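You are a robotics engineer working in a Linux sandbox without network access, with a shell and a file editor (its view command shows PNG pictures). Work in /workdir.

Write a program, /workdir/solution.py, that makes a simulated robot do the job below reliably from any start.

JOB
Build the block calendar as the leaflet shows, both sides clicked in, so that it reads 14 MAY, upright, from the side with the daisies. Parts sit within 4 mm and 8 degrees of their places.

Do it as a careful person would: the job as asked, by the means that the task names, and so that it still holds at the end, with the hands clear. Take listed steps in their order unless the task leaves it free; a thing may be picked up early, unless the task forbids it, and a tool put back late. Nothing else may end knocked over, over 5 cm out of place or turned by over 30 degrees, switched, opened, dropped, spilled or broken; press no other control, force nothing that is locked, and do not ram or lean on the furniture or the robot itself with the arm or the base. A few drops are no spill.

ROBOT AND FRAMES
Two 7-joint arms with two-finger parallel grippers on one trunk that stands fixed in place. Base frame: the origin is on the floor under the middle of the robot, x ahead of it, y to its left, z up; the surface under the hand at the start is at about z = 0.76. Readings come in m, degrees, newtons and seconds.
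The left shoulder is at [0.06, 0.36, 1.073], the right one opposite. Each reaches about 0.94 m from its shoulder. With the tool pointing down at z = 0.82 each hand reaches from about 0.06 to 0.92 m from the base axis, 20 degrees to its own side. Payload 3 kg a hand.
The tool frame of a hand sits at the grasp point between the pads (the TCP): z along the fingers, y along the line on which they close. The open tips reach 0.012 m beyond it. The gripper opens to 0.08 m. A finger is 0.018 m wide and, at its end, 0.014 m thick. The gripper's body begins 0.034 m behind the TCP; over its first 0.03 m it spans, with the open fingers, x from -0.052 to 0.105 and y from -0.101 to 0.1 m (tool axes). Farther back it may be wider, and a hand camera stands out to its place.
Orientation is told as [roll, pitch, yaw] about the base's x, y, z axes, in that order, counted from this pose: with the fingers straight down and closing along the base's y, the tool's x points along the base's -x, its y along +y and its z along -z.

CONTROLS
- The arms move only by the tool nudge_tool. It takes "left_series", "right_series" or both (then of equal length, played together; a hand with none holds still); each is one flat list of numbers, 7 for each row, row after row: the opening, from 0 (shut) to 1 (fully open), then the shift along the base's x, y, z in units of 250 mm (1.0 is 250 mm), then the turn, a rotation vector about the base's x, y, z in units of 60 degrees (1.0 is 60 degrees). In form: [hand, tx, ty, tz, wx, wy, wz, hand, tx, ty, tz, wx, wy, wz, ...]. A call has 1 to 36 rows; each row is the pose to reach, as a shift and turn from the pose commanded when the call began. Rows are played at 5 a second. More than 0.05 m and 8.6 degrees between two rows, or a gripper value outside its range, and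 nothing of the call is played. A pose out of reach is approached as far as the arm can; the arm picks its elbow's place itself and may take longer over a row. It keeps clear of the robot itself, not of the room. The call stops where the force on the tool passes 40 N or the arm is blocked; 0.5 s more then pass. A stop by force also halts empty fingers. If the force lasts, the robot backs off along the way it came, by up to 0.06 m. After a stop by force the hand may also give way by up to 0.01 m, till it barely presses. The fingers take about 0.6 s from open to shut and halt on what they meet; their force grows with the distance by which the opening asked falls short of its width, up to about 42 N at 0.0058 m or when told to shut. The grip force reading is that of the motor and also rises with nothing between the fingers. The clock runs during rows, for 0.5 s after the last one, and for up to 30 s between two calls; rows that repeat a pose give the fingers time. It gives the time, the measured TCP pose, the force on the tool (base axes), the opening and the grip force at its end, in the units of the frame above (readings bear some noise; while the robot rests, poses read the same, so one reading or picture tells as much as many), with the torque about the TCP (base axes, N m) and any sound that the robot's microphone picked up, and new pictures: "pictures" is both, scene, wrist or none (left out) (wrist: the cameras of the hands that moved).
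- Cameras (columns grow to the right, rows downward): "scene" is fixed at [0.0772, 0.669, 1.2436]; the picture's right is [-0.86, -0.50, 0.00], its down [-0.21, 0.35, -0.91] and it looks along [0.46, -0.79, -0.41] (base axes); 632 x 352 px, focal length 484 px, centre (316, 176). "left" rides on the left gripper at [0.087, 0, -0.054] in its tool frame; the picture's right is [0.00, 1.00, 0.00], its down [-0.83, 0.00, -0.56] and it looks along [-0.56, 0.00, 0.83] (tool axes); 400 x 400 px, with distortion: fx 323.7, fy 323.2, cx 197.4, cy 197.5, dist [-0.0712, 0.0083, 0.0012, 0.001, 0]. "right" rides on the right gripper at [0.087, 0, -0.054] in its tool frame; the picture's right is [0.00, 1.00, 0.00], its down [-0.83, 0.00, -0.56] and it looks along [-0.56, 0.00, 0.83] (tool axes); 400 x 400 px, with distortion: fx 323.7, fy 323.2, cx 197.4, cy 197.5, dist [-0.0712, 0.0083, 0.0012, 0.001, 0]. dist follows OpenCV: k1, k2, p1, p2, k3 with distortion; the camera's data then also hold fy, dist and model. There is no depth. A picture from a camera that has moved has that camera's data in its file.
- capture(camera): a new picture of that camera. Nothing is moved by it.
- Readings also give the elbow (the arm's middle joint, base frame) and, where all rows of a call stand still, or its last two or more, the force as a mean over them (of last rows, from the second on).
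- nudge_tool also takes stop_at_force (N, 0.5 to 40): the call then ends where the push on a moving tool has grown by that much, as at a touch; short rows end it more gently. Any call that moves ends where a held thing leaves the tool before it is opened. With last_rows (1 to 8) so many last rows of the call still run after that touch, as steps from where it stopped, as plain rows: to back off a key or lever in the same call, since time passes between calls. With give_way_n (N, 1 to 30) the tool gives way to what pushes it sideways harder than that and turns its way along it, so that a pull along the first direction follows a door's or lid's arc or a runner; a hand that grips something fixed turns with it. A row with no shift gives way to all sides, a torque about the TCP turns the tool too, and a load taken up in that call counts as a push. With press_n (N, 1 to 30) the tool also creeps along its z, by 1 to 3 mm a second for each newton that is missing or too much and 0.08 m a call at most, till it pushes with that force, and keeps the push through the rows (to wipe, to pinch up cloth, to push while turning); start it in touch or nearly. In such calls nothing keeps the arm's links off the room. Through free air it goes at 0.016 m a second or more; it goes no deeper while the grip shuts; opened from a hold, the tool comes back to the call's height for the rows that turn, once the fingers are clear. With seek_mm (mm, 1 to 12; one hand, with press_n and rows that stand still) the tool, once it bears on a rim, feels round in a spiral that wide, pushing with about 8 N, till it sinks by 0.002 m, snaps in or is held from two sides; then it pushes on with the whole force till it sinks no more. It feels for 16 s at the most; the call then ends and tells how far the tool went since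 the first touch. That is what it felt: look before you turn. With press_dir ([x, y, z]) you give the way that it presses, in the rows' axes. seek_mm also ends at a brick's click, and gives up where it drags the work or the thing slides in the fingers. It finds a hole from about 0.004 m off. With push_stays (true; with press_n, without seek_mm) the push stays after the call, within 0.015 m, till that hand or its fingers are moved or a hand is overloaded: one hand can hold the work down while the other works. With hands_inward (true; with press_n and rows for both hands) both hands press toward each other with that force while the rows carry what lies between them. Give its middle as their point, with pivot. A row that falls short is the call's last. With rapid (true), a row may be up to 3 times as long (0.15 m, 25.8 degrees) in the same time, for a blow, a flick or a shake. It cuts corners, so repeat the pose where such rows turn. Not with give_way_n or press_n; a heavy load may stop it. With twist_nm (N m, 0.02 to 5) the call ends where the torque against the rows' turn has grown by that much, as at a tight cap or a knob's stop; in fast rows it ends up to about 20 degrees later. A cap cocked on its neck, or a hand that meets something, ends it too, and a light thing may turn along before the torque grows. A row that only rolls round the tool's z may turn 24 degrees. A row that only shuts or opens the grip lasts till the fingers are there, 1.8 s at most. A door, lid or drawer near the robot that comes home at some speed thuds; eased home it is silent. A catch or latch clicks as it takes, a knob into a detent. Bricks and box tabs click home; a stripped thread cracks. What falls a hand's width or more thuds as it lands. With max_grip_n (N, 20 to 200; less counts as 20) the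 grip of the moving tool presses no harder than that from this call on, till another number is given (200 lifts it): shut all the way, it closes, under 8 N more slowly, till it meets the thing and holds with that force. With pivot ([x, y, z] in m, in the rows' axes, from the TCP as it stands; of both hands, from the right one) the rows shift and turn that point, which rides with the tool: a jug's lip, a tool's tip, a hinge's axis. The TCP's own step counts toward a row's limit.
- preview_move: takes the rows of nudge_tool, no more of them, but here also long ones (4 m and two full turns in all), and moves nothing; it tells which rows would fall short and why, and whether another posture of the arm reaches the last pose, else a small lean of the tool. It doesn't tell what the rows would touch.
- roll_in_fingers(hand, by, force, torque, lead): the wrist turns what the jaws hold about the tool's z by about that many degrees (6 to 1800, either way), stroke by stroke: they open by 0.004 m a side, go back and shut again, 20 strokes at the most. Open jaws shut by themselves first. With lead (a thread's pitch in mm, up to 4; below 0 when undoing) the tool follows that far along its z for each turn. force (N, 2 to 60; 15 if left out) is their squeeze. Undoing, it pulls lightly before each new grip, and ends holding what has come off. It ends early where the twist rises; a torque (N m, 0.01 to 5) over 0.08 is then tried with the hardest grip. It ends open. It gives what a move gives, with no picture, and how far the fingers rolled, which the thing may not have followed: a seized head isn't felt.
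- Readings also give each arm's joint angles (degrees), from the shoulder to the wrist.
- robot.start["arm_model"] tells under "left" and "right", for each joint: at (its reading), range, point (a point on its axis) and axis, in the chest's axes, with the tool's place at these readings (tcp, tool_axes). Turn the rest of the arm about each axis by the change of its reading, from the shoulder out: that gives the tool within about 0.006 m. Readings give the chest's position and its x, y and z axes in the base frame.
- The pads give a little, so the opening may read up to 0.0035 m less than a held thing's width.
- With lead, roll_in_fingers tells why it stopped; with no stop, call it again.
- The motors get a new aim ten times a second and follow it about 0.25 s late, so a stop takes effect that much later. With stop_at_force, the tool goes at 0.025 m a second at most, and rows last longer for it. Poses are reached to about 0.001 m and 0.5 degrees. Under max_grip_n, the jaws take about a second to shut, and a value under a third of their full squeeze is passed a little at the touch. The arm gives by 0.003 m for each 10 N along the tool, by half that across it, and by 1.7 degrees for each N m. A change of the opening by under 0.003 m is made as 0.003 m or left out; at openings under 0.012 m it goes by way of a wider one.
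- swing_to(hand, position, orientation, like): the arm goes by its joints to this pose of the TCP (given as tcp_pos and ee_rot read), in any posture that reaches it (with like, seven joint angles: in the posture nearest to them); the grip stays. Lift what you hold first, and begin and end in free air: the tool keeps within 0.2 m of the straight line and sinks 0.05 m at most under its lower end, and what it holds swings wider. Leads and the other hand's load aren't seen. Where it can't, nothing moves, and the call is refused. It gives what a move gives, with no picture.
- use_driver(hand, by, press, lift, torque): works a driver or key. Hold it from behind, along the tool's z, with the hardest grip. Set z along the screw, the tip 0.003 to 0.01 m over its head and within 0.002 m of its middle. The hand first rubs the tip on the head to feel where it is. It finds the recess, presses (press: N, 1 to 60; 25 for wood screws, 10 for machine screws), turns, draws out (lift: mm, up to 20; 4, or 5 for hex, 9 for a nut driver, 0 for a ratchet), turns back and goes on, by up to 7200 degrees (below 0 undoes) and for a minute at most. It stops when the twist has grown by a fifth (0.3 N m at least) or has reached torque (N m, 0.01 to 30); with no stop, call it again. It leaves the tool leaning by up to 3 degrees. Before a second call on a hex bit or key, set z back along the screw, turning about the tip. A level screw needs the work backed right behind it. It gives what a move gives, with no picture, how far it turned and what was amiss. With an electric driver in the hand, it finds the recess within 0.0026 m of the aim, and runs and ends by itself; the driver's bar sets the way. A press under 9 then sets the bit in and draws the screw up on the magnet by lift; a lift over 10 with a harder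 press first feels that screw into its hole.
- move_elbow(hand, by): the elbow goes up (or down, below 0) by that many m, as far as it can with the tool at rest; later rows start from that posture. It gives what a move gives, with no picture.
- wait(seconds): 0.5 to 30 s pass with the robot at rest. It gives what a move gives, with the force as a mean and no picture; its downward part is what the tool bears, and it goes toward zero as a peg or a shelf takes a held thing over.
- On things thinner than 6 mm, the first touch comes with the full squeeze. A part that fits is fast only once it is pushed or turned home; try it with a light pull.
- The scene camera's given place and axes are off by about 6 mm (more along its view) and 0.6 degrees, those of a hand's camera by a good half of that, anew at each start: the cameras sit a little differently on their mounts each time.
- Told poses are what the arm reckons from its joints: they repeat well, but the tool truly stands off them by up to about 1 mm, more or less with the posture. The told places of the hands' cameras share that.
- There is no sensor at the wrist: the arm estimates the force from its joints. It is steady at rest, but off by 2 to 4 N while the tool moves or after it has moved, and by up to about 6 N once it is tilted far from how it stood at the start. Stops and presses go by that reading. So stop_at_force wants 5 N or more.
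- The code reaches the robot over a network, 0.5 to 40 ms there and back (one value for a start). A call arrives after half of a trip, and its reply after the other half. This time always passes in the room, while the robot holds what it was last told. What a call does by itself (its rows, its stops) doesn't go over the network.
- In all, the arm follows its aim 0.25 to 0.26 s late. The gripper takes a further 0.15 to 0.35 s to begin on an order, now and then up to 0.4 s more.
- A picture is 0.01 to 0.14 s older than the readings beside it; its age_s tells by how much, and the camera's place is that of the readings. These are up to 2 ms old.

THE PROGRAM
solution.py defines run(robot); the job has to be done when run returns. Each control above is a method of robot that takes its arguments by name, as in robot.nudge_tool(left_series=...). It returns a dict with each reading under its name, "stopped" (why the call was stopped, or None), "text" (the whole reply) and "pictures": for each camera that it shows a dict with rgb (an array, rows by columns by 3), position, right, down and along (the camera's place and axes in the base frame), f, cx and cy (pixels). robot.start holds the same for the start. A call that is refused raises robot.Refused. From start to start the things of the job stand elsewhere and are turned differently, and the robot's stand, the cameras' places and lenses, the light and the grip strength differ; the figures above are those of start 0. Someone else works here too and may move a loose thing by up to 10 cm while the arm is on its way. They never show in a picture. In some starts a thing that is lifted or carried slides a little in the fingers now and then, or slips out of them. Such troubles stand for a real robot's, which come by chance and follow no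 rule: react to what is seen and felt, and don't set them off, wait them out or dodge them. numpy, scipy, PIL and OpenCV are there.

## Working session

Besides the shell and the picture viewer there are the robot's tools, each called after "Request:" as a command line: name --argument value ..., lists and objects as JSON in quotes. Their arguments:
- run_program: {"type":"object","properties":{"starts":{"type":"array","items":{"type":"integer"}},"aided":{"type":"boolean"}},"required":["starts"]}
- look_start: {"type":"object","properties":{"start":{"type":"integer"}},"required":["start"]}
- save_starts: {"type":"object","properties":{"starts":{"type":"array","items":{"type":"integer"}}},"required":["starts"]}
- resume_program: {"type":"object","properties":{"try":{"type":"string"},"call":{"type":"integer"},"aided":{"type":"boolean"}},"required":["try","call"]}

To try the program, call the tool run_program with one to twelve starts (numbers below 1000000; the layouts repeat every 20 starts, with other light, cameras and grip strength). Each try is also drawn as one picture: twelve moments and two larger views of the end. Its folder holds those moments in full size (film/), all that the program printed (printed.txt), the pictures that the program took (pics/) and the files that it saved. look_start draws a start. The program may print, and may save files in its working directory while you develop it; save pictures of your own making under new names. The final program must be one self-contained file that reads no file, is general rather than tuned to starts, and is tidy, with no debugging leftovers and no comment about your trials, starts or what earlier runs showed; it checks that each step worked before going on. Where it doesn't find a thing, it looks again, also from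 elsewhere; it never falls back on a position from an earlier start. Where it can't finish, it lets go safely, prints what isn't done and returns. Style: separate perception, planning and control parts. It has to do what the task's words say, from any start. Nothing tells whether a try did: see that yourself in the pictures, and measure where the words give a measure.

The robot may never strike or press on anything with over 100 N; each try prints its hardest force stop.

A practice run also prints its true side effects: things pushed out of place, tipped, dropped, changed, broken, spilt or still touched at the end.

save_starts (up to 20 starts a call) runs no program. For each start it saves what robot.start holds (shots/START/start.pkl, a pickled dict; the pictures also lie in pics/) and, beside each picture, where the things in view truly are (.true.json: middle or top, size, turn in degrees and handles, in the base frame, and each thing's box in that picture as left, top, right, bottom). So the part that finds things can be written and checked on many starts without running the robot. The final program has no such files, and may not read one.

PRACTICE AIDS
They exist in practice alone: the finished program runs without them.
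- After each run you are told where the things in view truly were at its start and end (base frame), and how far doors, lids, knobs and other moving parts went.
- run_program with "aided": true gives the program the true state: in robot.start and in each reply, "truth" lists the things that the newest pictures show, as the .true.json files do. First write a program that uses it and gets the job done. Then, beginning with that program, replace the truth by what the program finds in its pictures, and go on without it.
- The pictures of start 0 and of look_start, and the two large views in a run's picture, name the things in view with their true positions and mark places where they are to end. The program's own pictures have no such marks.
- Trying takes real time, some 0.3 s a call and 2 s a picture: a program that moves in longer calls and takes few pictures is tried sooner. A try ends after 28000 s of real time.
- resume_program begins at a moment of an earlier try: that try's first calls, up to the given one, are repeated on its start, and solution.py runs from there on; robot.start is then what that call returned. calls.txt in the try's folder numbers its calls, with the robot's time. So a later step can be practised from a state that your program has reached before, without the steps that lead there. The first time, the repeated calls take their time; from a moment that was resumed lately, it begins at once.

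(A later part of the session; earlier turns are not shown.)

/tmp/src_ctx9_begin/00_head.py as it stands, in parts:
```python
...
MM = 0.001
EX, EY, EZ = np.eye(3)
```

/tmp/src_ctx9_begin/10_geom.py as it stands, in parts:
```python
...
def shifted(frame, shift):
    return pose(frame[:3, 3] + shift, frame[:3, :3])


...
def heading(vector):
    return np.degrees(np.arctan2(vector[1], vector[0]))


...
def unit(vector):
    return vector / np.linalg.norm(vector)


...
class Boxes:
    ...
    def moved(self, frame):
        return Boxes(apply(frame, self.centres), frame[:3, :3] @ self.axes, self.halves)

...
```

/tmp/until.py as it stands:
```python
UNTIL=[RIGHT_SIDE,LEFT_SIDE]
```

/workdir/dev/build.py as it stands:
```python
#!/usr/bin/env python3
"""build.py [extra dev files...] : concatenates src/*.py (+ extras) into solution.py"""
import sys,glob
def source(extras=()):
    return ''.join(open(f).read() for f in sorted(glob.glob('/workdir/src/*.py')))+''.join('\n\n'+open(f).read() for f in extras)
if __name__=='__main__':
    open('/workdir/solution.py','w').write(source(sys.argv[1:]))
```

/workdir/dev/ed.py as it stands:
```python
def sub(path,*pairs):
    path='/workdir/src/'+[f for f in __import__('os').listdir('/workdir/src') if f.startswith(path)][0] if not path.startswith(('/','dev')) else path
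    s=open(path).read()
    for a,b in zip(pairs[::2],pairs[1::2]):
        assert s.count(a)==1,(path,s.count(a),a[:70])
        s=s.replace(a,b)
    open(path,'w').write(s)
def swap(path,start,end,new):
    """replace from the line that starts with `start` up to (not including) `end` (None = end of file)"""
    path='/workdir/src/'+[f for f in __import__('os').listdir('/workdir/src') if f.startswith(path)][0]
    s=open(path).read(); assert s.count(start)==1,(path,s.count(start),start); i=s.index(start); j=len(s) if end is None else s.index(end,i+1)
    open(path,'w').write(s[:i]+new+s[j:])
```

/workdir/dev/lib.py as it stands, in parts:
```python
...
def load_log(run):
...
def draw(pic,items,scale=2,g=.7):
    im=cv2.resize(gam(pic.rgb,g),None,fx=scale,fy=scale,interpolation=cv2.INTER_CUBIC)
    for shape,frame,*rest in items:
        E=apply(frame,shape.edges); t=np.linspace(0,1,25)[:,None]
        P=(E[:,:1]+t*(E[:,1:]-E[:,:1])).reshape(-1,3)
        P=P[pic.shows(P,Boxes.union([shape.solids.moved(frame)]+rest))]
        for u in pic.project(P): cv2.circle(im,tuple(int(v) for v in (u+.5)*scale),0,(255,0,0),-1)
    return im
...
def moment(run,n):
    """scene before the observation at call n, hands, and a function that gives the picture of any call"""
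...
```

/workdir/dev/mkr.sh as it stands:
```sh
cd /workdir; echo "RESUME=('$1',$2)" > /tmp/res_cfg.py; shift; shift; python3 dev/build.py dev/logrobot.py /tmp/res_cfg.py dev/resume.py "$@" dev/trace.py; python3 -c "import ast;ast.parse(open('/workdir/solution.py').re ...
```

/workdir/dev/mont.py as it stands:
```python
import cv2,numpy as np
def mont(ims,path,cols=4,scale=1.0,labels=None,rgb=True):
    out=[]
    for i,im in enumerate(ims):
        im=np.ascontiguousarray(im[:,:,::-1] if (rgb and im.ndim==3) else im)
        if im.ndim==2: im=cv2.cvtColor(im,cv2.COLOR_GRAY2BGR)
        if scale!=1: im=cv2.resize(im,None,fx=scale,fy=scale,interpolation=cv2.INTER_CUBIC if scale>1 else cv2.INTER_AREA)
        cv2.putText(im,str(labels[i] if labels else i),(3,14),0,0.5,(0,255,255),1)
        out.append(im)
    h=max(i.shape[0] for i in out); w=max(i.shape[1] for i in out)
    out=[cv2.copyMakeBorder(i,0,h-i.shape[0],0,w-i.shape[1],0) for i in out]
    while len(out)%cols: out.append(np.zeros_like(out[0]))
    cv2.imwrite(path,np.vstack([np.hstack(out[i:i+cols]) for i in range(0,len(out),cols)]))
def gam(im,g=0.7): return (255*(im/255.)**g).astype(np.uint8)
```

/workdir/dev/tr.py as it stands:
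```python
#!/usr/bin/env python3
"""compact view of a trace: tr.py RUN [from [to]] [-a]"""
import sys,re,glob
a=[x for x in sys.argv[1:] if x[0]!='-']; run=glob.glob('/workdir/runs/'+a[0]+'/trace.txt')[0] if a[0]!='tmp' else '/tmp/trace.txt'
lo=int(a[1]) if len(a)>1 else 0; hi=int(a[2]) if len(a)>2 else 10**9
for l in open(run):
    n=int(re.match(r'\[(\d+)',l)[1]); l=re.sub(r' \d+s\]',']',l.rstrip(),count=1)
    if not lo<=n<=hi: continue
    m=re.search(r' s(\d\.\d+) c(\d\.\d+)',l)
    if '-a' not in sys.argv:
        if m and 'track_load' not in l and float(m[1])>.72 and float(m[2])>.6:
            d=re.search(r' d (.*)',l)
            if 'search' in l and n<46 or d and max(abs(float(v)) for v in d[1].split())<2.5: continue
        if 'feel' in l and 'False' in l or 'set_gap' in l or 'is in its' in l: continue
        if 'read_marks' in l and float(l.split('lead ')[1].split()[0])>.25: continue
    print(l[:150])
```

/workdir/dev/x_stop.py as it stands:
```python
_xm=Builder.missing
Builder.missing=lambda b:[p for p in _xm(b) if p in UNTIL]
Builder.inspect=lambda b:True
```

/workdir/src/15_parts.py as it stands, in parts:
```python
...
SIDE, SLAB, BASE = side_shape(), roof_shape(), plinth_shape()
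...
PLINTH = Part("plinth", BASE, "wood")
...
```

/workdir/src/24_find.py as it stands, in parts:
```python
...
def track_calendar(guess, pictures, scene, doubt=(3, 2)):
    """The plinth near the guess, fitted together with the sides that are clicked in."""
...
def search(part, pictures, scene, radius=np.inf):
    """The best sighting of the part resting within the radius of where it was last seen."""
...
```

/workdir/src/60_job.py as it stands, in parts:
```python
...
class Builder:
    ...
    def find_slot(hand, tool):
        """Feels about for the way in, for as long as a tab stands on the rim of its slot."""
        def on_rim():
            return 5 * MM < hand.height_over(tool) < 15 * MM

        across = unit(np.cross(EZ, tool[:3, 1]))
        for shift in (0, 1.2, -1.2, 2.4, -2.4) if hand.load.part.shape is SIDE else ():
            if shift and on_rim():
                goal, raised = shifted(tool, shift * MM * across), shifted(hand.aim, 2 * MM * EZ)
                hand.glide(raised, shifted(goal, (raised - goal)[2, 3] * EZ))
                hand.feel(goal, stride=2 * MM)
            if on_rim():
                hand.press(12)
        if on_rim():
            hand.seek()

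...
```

```bash
cd /workdir; python3 dev/tr.py 045_start81 0 45 -a | cut -c1-150 | grep "PUSH\|TRANSFER\|>>\|feel"; echo; python3 dev/tr.py 044_start90 45 135 -a | cut -c1-150 | grep -v "search\|set_gap" | head -48
```

```text
[11] PUSH blue cube left gap 0 [0.801 0.117 0.802] tilt 0 [-32.   7.   0.]
[17] feel left False z 0.8025 err 0.1 0.2 0.8 0.1 -0.1 -0.1 F [-1.2, 1.2, 2.1]
[18] feel left False z 0.8021 err 0.7 0.0 0.4 0.1 -0.1 -0.1 F [-0.2, 1.4, 1.3]
[22] >> Trying again: the blue cube had to be slid free.
[23] TRANSFER blue cube left w38 [ 0.  0. 11.] [0.737 0.129 0.796] yaw -92 tilt 0 -> [ 0.673 -0.121  0.795] yaw -90 tilt 0 False
[28] feel left False z 0.7959 err 0.1 -0.2 0.2 0.1 -0.1 0.0 F [-1.4, 0.7, 2.2]
[34] feel left False z 0.7959 err 0.1 -0.4 1.1 -0.1 -0.1 -0.2 F [-1.0, 0.7, 2.8]
[40] TRANSFER blue cube left w38 [-0.  0. 11.] [ 0.673 -0.123  0.796] yaw -1 tilt 8 -> [ 0.734 -0.012  0.825] yaw -90 tilt 8 True
[45] feel left False z 0.7960 err 0.1 0.0 0.0 -0.2 0.0 0.1 F [-1.0, -0.5, 1.7]

[45] track right side s0.93 c0.94 v1.00 n18 d -0.7 0.0 -0.0 0.0 -0.0 0.1
[45] sits right side False off -220.4 27.9 -2.2 -0.0 -0.0 0.5
[45] TRANSFER right side right w8 [ 0. -1. 28.] [0.763 0.088 0.834] yaw -180 tilt 15 -> [ 0.733 -0.132  0.837] yaw 180 tilt 15 True
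[47] track right side s0.94 c0.84 v1.00 n18 d -0.5 -0.1 0.1 0.1 -0.1 0.0
[50] feel right False z 0.8347 err -0.2 -0.3 0.2 0.1 0.1 0.2 F [-0.8, 1.0, 1.4]
[52] sits right side False off -220.3 27.4 -2.1 0.0 0.1 0.5
[55] track_load right side s0.91 c0.88 v0.92 n33 d(tool) 2.7 0.8 0.9 -0.1 -0.0 0.1
[55] track_calendar s0.92 c0.70 v1.31 n78 d -0.9 0.6 0.2 0.1 -0.1 0.5
[56] feel right True z 0.8467 err 0.2 -0.1 10.3 -0.2 0.1 -0.4 F [-0.7, -0.4, 2.0]
[57] feel right True z 0.8467 err 0.1 0.2 35.0 0.0 0.0 0.0 F [-0.1, 0.2, 1.8]
[59] feel right True z 0.8468 err -0.3 0.4 9.9 0.2 -0.1 0.1 F [-0.2, 0.1, 1.8]
[60] feel right True z 0.8468 err 0.1 0.1 35.0 -0.0 0.1 0.0 F [-0.1, -0.3, 1.8]
[62] feel right True z 0.8466 err -0.1 -0.7 9.7 -0.2 0.1 0.1 F [0.4, 0.3, -0.3]
[63] feel right True z 0.8466 err 0.2 0.1 35.0 0.0 0.0 0.0 F [0.5, 0.3, 0.5]
[65] feel right True z 0.8468 err -0.6 -0.0 9.9 0.0 -0.4 0.2 F [-0.7, 0.2, -0.4]
[66] feel right True z 0.8467 err 0.2 0.1 34.9 0.0 0.0 0.0 F [-0.8, -0.4, 0.1]
[68] feel right True z 0.8470 err 0.1 0.2 10.1 -0.1 0.5 -0.3 F [-1.3, 0.7, -0.6]
[69] feel right True z 0.8470 err 0.0 0.1 35.0 0.0 0.0 0.0 F [-0.9, 0.5, 0.4]
[71] feel right True z 0.8460 err 0.3 0.1 35.1 -0.2 0.1 0.9 F [-2.3, -1.5, 1.9]
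[71] seek () {} z 0.8460 F [-2.3, -1.5, 1.9]  stopped in row 3 (right hand): the force on the tool changed by as much as was asked; the
[74] track_load right side s0.93 c0.88 v0.92 n31 d(tool) -0.3 0.1 -0.3 -0.2 0.1 0.0
[74] track_calendar s0.94 c0.73 v1.32 n79 d 7.3 7.0 -0.2 0.0 -0.1 -0.6
[76] track_load right side s0.92 c0.87 v0.92 n31 d(tool) 0.1 -0.0 -0.1 0.0 0.1 0.0
[76] track_calendar s0.94 c0.69 v1.36 n81 d -0.2 0.3 0.1 -0.0 -0.0 0.1
[77] feel right True z 0.8459 err 0.3 0.3 9.8 -0.1 -0.2 -0.1 F [0.2, -0.4, 1.8]
[78] feel right True z 0.8459 err 0.1 0.0 35.0 0.0 0.0 0.0 F [0.0, -0.1, 1.8]
[80] feel right True z 0.8461 err -0.2 0.3 9.5 0.1 0.2 0.4 F [-1.4, 0.6, 1.1]
[81] feel right True z 0.8461 err 0.0 0.2 35.0 0.0 0.0 0.0 F [-1.1, 0.3, 1.0]
[83] feel right True z 0.8461 err 0.1 -1.3 9.5 -0.1 -0.2 -0.1 F [-0.1, -0.3, 1.7]
[84] feel right True z 0.8461 err -0.2 0.3 35.0 0.0 0.0 0.0 F [0.1, -1.0, 1.7]
[86] feel right True z 0.8483 err 0.2 0.8 11.7 0.1 0.2 -0.2 F [-0.7, 0.3, -0.3]
[87] feel right True z 0.8483 err 0.0 0.1 35.0 0.0 0.0 0.0 F [-0.6, 1.3, -0.2]
[89] feel right True z 0.8461 err -0.6 -0.1 9.5 -0.0 -0.0 0.2 F [-0.2, 1.6, 0.3]
[90] feel right True z 0.8460 err 0.3 0.2 34.9 0.0 0.0 0.0 F [-0.4, 1.1, 0.5]
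[92] feel right True z 0.8449 err 0.2 -0.3 35.0 -0.0 -0.1 1.0 F [0.4, -0.1, 0.4]
[92] seek () {} z 0.8449 F [0.4, -0.1, 0.4]  stopped in row 3 (right hand): the force on the tool changed by as much as was asked; the
[95] track_load right side s0.85 c0.88 v0.93 n33 d(tool) -0.3 -0.2 0.3 0.3 -0.0 -0.0
[95] track_calendar s0.91 c0.68 v1.21 n73 d -4.4 4.5 -0.0 -0.0 0.1 -2.4
[97] track_load right side s0.85 c0.89 v0.92 n32 d(tool) -0.2 0.0 0.1 -0.0 -0.0 -0.0
[97] track_calendar s0.96 c0.69 v1.35 n81 d 0.1 0.0 -0.1 0.0 -0.1 0.1
[98] feel right True z 0.8452 err 0.7 -0.9 8.8 -0.0 0.2 0.1 F [-0.8, -0.1, 0.3]
[99] feel right True z 0.8451 err -0.3 0.4 34.9 0.0 0.0 0.0 F [-1.2, 0.4, 0.2]
[101] feel right True z 0.8452 err -0.6 -0.2 8.3 0.1 -0.2 0.0 F [-0.7, 1.5, -0.9]
[102] feel right True z 0.8450 err 1.3 -0.1 34.8 0.0 0.0 0.0 F [0.5, 0.9, 0.0]
[104] feel right True z 0.8453 err -1.0 -0.2 8.4 -0.2 -0.0 0.0 F [-0.6, -0.6, 0.1]
[105] feel right True z 0.8452 err 0.1 0.2 34.9 0.0 0.0 0.0 F [-0.7, 0.0, 0.4]
[107] feel right True z 0.8449 err 0.1 0.2 8.0 0.1 -0.2 0.0 F [-1.5, 0.7, -0.6]
[108] feel right True z 0.8448 err 0.2 0.1 34.9 0.0 0.3 -0.0 F [-1.3, 0.2, 0.3]
```

```bash
cd /workdir; cat > /tmp/a.py <<'E'
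exec(open('/workdir/dev/lib.py').read())
ims=[]
for n in (55,76,97):
    sc,H,pic=moment('044_start90',n+0); p=pic(n); h=H[1]
    side=p.tool@h.load.pose; cal=track_calendar(sc.poses[PLINTH],[p],sc).pose
    T=[t for t in load_log('runs/044_start90')[1] if t[1]==n and t[0]=='capture'][0][3]['truth']
    print(n,'side',side[:3,3].round(4),round(heading(side[:3,0]),1),'tiltvec',np.degrees(side[:2,2]).round(1),'plinth',cal[:3,3].round(4),round(heading(cal[:3,0]),1),[(t['name'][-6:],t['centre'],t['yaw'],t['tilt']) for t in T if 'side' in t['name'] and t['centre'][2]>.82 or 'plinth' in t['name']])
    ims.append(draw(p,[(SIDE,side),(BASE,cal,SIDE.solids.moved(side))],2)[200:700,150:650])
cv2.imwrite('dev/m.png',np.hstack(ims[:2])[:,:,::-1])
E
python3 /tmp/a.py; python3 dev/tr.py 044_start90 0 175 -a | cut -c1-150 | grep "calibrate\|TRANSFER\|>>\|snap\|track_load"
```

```text
55 side [ 0.734 -0.131  0.849] -90.8 tiltvec [ 0.2 -0. ] plinth [ 0.725 -0.088  0.782] -89.9 [('r side', [0.736, -0.133, 0.85], -91.0, 0), ('plinth', [0.727, -0.09, 0.78], -90.0, 0)]
76 side [ 0.737 -0.123  0.849] -90.6 tiltvec [-0.3 -0.1] plinth [ 0.732 -0.081  0.782] -90.5 [('r side', [0.739, -0.124, 0.852], -91.0, 0), ('plinth', [0.734, -0.083, 0.78], -91.0, 0)]
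97 side [ 0.731 -0.119  0.848] -92.7 tiltvec [ 0.  -0.2] plinth [ 0.728 -0.076  0.781] -92.8 [('r side', [0.731, -0.12, 0.851], -93.0, 4), ('plinth', [0.73, -0.078, 0.78], -93.0, 0)]
[23] calibrate True 1.7 0.5 4.2 -0.3 0.4 -0.1
[43] calibrate True 0.3 4.4 3.5 -0.1 0.1 0.3
[45] TRANSFER right side right w8 [ 0. -1. 28.] [0.763 0.088 0.834] yaw -180 tilt 15 -> [ 0.733 -0.132  0.837] yaw 180 tilt 15 True
[55] track_load right side s0.91 c0.88 v0.92 n33 d(tool) 2.7 0.8 0.9 -0.1 -0.0 0.1
[74] track_load right side s0.93 c0.88 v0.92 n31 d(tool) -0.3 0.1 -0.3 -0.2 0.1 0.0
[76] track_load right side s0.92 c0.87 v0.92 n31 d(tool) 0.1 -0.0 -0.1 0.0 0.1 0.0
[95] track_load right side s0.85 c0.88 v0.93 n33 d(tool) -0.3 -0.2 0.3 0.3 -0.0 -0.0
[97] track_load right side s0.85 c0.89 v0.92 n32 d(tool) -0.2 0.0 0.1 -0.0 -0.0 -0.0
[114] >> Trying again: the right side doesn't go down into its place.
[116] track_load right side s0.74 c0.88 v0.91 n32 d(tool) 0.1 0.0 0.1 -0.1 -0.0 0.0
[125] TRANSFER right side left w8 [  0. -18.   7.] [0.81  0.089 0.819] yaw -0 tilt 6 -> [0.651 0.132 0.804] yaw -149 tilt 21 False
[137] track_load right side s0.93 c0.85 v0.92 n28 d(tool) -1.3 0.3 4.7 -0.2 -0.4 -0.1
[145] TRANSFER right side left w42 [-10.   0.   0.] [0.662 0.128 0.78 ] yaw -150 tilt 0 -> [0.654 0.141 0.78 ] yaw -150 tilt 0 False
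[155] track_load right side s0.93 c0.90 v1.00 n42 d(tool) 1.5 0.3 -0.1 0.0 -0.1 0.1
[162] TRANSFER right side right w42 [-12.   0.   9.] [0.645 0.137 0.782] yaw 30 tilt 30 -> [ 0.733 -0.131  0.818] yaw -93 tilt 60 True
[174] track_load right side s0.92 c0.91 v0.97 n36 d(tool) 0.9 0.7 0.2 0.1 -0.1 0.0
```

View /workdir/dev/m.png

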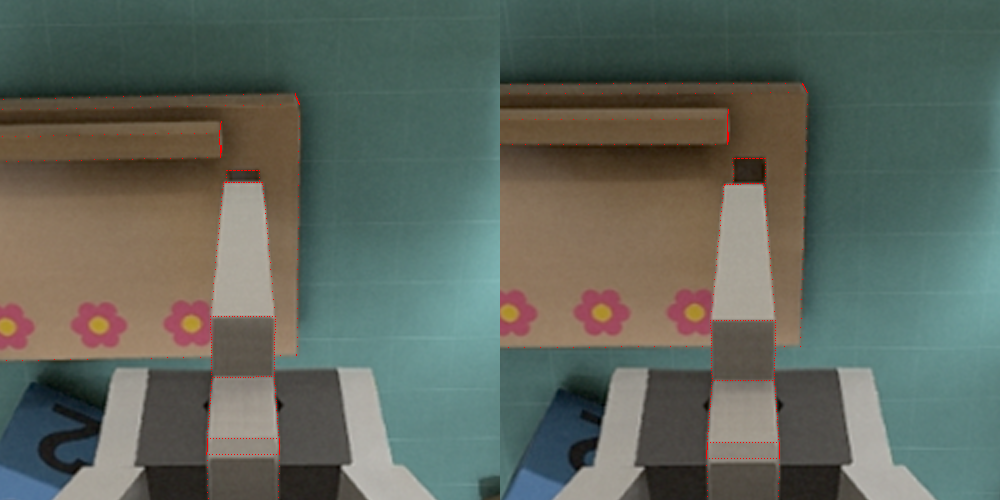

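```bash
cd /workdir; cat > /tmp/a.py <<'E'
import glob,re,collections
C=collections.Counter()
for run in sorted(glob.glob('runs/0[34]*')):
    try: L=open(run+'/trace.txt').read().splitlines()
    except: continue
    part=None; seq=None; out=[]
    for l in L:
        m=re.search(r'TRANSFER (\w+ side|roof|\w+ \w+) (left|right) w(\d+).*yaw (-?\d+) tilt (\d+) (True|False)',l)
        if m: part=(m[1],m[2],m[3],m[4],m[5]) if m[6]=='True' and ('side' in m[1] or 'roof' in m[1]) else None; seq=None
        if part and 'track_load' in l and (not seq or seq[1]): seq=[part,[]]; out.append(seq)
        m=re.search(r'\] feel \w+ (True|False) z \S+ err \S+ \S+ (\S+)',l)
        if m and part and seq:
            e=float(m[2])
            if e<20: seq[1].append('%.0f'%e)
            elif e<33: seq[1].append('in')
        if part and seq and '] seek' in l: seq[1].append('seek'+('+' if 'sank' in l else '-'))
    for p,s in out:
        if not s: continue
        k='roof' if p[0]=='roof' else 'side'; n=sum(x.lstrip('-').isdigit() for x in s); C[k,n,any('seek' in x for x in s)]+=1
        if n>1 or any('seek' in x for x in s): print(run[5:],p,' '.join(s))
print(sorted(C.items()))
E
python3 /tmp/a.py | cut -c1-330 | tail -42
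```

```text
034_start32 ('left side', 'right', '42', '91', '39') 10 in 11
034_start32 ('left side', 'right', '42', '90', '39') 10 seek+ 11
038_start40 ('right side', 'left', '8', '-0', '0') 9 7 in
038_start44 ('right side', 'right', '42', '-90', '60') 12 9 in
038_start48 ('roof', 'right', '50', '91', '0') 12 seek+
038_start50 ('right side', 'right', '8', '180', '15') 11 9 in
038_start53 ('roof', 'right', '50', '91', '15') 13 seek+
038_start58 ('left side', 'left', '8', '0', '0') 1 16
039_start46 ('right side', 'left', '8', '-0', '0') 9 1
039_start46 ('roof', 'right', '50', '91', '15') 13 seek+
039_start54 ('right side', 'left', '8', '0', '0') 10 8 in
039_start54 ('roof', 'left', '50', '-90', '0') 12 seek-
039_start56 ('roof', 'right', '50', '92', '8') 13 seek+
039_start59 ('right side', 'left', '8', '-0', '0') 8 8 in
040_start45 ('roof', 'right', '50', '90', '15') 11 seek+
040_start52 ('roof', 'left', '50', '-91', '0') 11 seek+
040_start63 ('roof', 'left', '50', '-88', '15') 13 seek+
040_start66 ('roof', 'right', '50', '93', '15') 13 seek+
040_start70 ('roof', 'right', '50', '90', '0') 10 seek-
040_start77 ('roof', 'left', '50', '-90', '8') 12 seek-
040_start79 ('roof', 'left', '50', '-90', '15') 10 seek+
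041_start60 ('roof', 'left', '50', '-89', '0') 13 seek+
041_start61 ('roof', 'left', '50', '-90', '8') 13 seek+
041_start62 ('left side', 'right', '8', '1', '0') 11 10 10 10 10 seek+
041_start62 ('left side', 'right', '8', '1', '0') 10 9 9 10 9 seek-
041_start65 ('roof', 'left', '50', '-92', '0') 13 seek+
041_start68 ('right side', 'right', '8', '0', '30') 10 10 1
041_start69 ('roof', 'right', '50', '92', '0') 13 seek+
041_start73 ('roof', 'right', '50', '90', '15') 12 seek+
041_start74 ('roof', 'left', '50', '-88', '0') 12 seek+
041_start76 ('roof', 'right', '50', '91', '8') 13 seek+
041_start78 ('roof', 'right', '50', '89', '0') 11 seek+
042_start62 ('left side', 'left', '42', '90', '60') 10 0
044_start80 ('left side', 'left', '8', '-0', '0') 8 1
044_start82 ('roof', 'right', '50', '92', '0') 13 seek+
044_start83 ('roof', 'left', '50', '-87', '8') 11 seek+
044_start88 ('left side', 'left', '8', '180', '15') 12 8 in
044_start90 ('right side', 'right', '8', '180', '15') 10 10 10 10 10 seek-
044_start90 ('right side', 'right', '8', '180', '15') 10 10 10 12 10 seek-
044_start90 ('right side', 'right', '8', '180', '15') 9 8 8 8 8 seek-
044_start90 ('roof', 'right', '50', '86', '0') 13 seek+
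[(('roof', 1, False), 34), (('roof', 1, True), 23), (('side', 1, False), 122), (('side', 1, True), 2), (('side', 2, False), 13), (('side', 2, True), 2), (('side', 3, False), 2), (('side', 5, True), 5)]
```

```bash
cd /workdir; cat > /tmp/e1.py <<'E'
exec(open('/workdir/dev/ed.py').read())
sub('60_job','''        across = unit(np.cross(EZ, tool[:3, 1]))
        for shift in (0, 1.2, -1.2, 2.4, -2.4) if hand.load.part.shape is SIDE else ():
            if shift and on_rim():
                goal, raised = shifted(tool, shift * MM * across), shifted(hand.aim, 2 * MM * EZ)
''','''        along_pads = unit(np.cross(EZ, tool[:3, 1]))
        steps = np.array([1.2 * along_pads, np.cross(along_pads, EZ)]) * MM
        tries = [(0, 0), (1, 0), (-1, 0), (0, 1), (0, -1), (2, 0), (-2, 0),
                 (1, 1), (-1, 1), (-1, -1), (1, -1)]
        for shift in tries @ steps if hand.load.part.shape is SIDE else ():
            if shift.any() and on_rim():
                goal, raised = shifted(tool, shift), shifted(hand.aim, 2 * MM * EZ)
''')
E
python3 /tmp/e1.py; awk 'length>100' src/*.py; sh dev/mkr.sh 044_start90 45 /tmp/until.py dev/x_stop.py; sed -n 45p runs/044_start90/calls.txt
```

```text
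45 86.5 s capture
```

Request:
resume_program --try "044_start90" --call 45 --aided true

```text
start 90: the program ran to its end; ended at 380 s after 144 calls; force stops 0; side effects: none; picture: runs/046_start90/film.png
truly, at the start (base frame, m): green month bar middle [0.695, -0.359, 0.772], turned -56.0 degrees; orange month bar middle [0.59, -0.115, 0.772], turned -93.0 degrees; yellow month bar middle [0.717, -0.249, 0.772], turned -153.0 degrees; pink date cube middle [0.59, 0.049, 0.785], turned -73.0 degrees; blue date cube middle [0.646, -0.069, 0.785], turned 151.0 degrees; calendar roof middle [0.609, -0.277, 0.771], turned 105.0 degrees; calendar side middle [0.765, 0.133, 0.809], turned -90.0 degrees; calendar side middle [0.765, 0.087, 0.809], turned -90.0 degrees; box lid middle [0.92, -0.46, 0.857], turned -90.0 degrees; calendar plinth middle [0.727, -0.09, 0.78], turned -90.0 degrees; teal work board middle [0.695, -0.09, 0.77], turned -90.0 degrees; gift box middle [0.92, -0.46, 0.808], turned -90.0 degrees; long marker cap middle [0.921, 0.232, 0.775], turned 83.0 degrees; lemon print bag clip lever middle [0.927, 0.332, 0.781], turned to -0.0 degrees (shut 0.0, open 20.0)
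truly, at the end (base frame, m): green month bar middle [0.695, -0.359, 0.772], turned -56.0 degrees; orange month bar middle [0.59, -0.115, 0.772], turned -93.0 degrees; yellow month bar middle [0.717, -0.249, 0.772], turned -153.0 degrees; pink date cube middle [0.59, 0.049, 0.785], turned -73.0 degrees; blue date cube middle [0.674, 0.061, 0.785], turned 150.0 degrees; calendar roof middle [0.609, -0.277, 0.771], turned 105.0 degrees; calendar side middle [0.733, -0.044, 0.811], turned -90.0 degrees; calendar side middle [0.732, -0.13, 0.811], turned -90.0 degrees
truly, parts that move: lemon print bag clip lever turns from 0 (shut) to 20 (open) degrees: -0 at the start, -0 to -0 on the way, -0 at the end; top right drawer cabinet drawer slides from 0 (shut) to 315 (open) mm: 0 at the start, 0 to 0 on the way, 0 at the end; grey floral bag clip lever turns from 0 (shut) to 20 (open) degrees: -0 at the start, -0 to -0 on the way, -0 at the end; embosser lever turns from -22 (shut) to 2 (open) degrees: -22 at the start, -22 to -22 on the way, -22 at the end; second right drawer cabinet drawer slides from 0 (shut) to 315 (open) mm: 0 at the start, 0 to 0 on the way, 0 at the end; label maker print key slides from 0 (shut) to 2 (open) mm: -0 at the start, -0 to -0 on the way, -0 at the end; biscuit clip lever turns from 0 (shut) to 16 (open) degrees: -0 at the start, -0 to -0 on the way, -0 at the end
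[143] The calendar is built and reads 14 MAY.
```

```bash
cd /workdir; python3 dev/tr.py 046_start90 0 150 -a | cut -c1-130 | grep "TRANSFER\|>>\|feel\|seek\|track_load" | head -40
```

```text
[1] TRANSFER right side right w8 [ 0. -1. 28.] [0.763 0.088 0.834] yaw -180 tilt 15 -> [ 0.733 -0.132  0.837] yaw 180 tilt 15 True
[6] feel right False z 0.8343 err -0.0 -0.5 -0.1 0.1 -0.0 0.2 F [-1.6, 0.0, 1.8]
[11] track_load right side s0.93 c0.90 v0.91 n31 d(tool) 2.1 0.8 0.5 -0.1 0.0 0.1
[12] feel right True z 0.8464 err 0.4 0.1 10.5 0.0 0.2 -0.0 F [-0.4, 0.0, 1.3]
[13] feel right True z 0.8463 err 0.2 0.0 34.9 -0.0 0.1 0.0 F [-0.1, -0.4, 1.3]
[15] feel right True z 0.8457 err -0.2 -0.4 9.3 -0.1 -0.2 -0.1 F [-1.2, -0.2, 1.0]
[16] feel right True z 0.8365 err -0.1 0.0 25.8 0.0 0.0 0.0 F [0.5, 1.7, 0.9] snap
[22] >> The right side is in its place.
[24] TRANSFER left side left w8 [ 0.  0. 26.] [0.763 0.134 0.833] yaw -0 tilt 0 -> [ 0.732 -0.045  0.835] yaw -1 tilt 0 True
[31] feel left False z 0.8334 err -0.4 0.1 -0.0 -0.1 0.0 0.2 F [0.4, 0.2, -1.1]
[36] >> Trying again: the left side slipped out of the fingers.
[45] TRANSFER blue cube left w38 [ 0. -5. 12.] [ 0.647 -0.065  0.796] yaw -119 tilt 21 -> [0.676 0.066 0.796] yaw -120 tilt 22 Fal
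[50] feel left False z 0.7964 err -0.2 0.2 0.5 -0.0 -0.2 -0.1 F [1.1, 1.0, -0.2]
[55] track_load blue cube s0.98 c0.84 v1.00 n45 d(tool) 1.1 0.5 -0.5 -0.5 1.3 0.2
[56] feel left False z 0.7965 err 0.2 0.2 0.8 0.1 -0.2 -0.0 F [-0.5, 2.2, 1.2]
[79] feel right False z 0.7966 err -0.3 -0.2 -0.3 0.1 0.0 -0.2 F [0.0, 0.7, 1.5]
[80] feel right False z 0.7973 err -0.5 -0.1 0.4 0.1 0.0 -0.2 F [1.2, -0.5, 0.2]
[84] >> Trying again: the left side had to be slid free.
[86] TRANSFER left side left w42 [10.  0.  4.] [ 0.661 -0.016  0.78 ] yaw 24 tilt 0 -> [0.612 0.165 0.78 ] yaw -60 tilt 0 False
[92] feel left False z 0.7797 err 0.1 0.2 -0.5 -0.3 -0.1 0.0 F [0.5, 0.6, -0.7]
[97] track_load left side s0.93 c0.89 v1.00 n34 d(tool) 0.1 0.3 -0.2 -0.2 -0.0 0.1
[98] feel left False z 0.7800 err 0.3 0.3 0.8 0.1 -0.2 0.0 F [1.4, 0.7, 2.7]
[104] TRANSFER left side left w42 [12.  0.  5.] [0.608 0.164 0.781] yaw -60 tilt 30 -> [ 0.733 -0.034  0.814] yaw 89 tilt 60 True
[109] feel left False z 0.7816 err 0.4 0.1 0.3 -0.0 0.0 0.0 F [0.4, 2.5, 0.6]
[115] track_load left side s0.95 c0.90 v1.00 n38 d(tool) 0.0 0.3 0.5 -0.1 -0.2 0.1
[116] feel left True z 0.8244 err 0.2 -0.2 11.4 -0.1 -0.1 -0.2 F [-1.2, 2.2, -0.1]
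[117] feel left True z 0.8244 err 0.1 0.3 35.0 0.1 -0.0 -0.0 F [-0.4, 1.9, -1.0]
[119] feel left True z 0.8227 err 0.4 -0.3 9.2 -0.0 -0.1 0.2 F [-1.2, 2.5, 0.7]
[120] feel left True z 0.8157 err -0.5 0.4 28.0 -0.1 0.0 0.1 F [0.7, 3.4, 0.0]
[127] TRANSFER left side right w8 [ 0.  0. 26.] [ 0.732 -0.045  0.835] yaw -1 tilt 0 -> [ 0.731 -0.045  0.835] yaw -0 tilt 0 True
[133] feel right False z 0.8352 err 0.1 -0.3 -0.1 -0.0 -0.2 -0.1 F [-0.8, 0.5, 0.6]
[136] feel right True z 0.8338 err 1.2 0.8 33.6 0.1 -0.5 0.0 F [1.4, 0.6, 3.1] snap
[143] >> The left side is in its place.
[143] >> The calendar is built and reads 14 MAY.
```

```bash
cd /workdir; python3 dev/build.py; python3 dev/unused.py; sed -n 1,26p solution.py; wc solution.py; grep -n -i "open(\|pickle\|truth\|debug\|trial\|TODO" solution.py; cp -r src /tmp/src_ctx9_final1
```

```text
unused def run
UNDEFINED look_at CLOSE_UP
"""Builds the block calendar so that it reads 14 MAY from the side with the daisies.

Geometry    poses, the parts' shapes and their places in the calendar
Perception  finds the parts by colour and fits their edges in the hand cameras' pictures
Planning    chooses hands, grasps, viewpoints and paths that are in reach and clear
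Control     moves the arms, grips and presses
Job         the leaflet's steps in order, each one checked before the next

Lengths are in metres and angles in degrees. A pose is a 4 x 4 matrix in the base frame.
"""
import collections
import contextlib
import copy
import functools
import itertools

import cv2
import numpy as np
from scipy.spatial import KDTree
from scipy.spatial.transform import Rotation

MM = 0.001
EX, EY, EZ = np.eye(3)


# ======================================================================================
  2745  15184 133117 solution.py
729:        trials = np.stack(np.meshgrid(*grids), -1).reshape(-1, 3) @ directions
731:        index = (trials @ effect.T - self.offsets[0]) / self.STEP + 1.5
734:        return uncertainty @ trials[np.argmax(score - 0.004 * (trials ** 2).sum(1))]
896:        trials, moves = frames.copy(), random.normal(size=(2, len(frames), 3))
897:        trials[:, :3, 3] += moves[0] * min(size, 0.7) * 15 * MM
899:        trials[:, :3, :3] = spins @ frames[:, :3, :3]
900:        lowest = floor - (trials[:, 2, :3] @ shape.corners.T).min(1)
901:        trials[:, 2, 3] = np.maximum(trials[:, 2, 3], lowest)
902:        new = np.mean([rough_merits(part, trials, picture) for picture in pictures], axis=0)
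903:        frames[new > merits], merits = trials[new > merits], np.maximum(new, merits)
```

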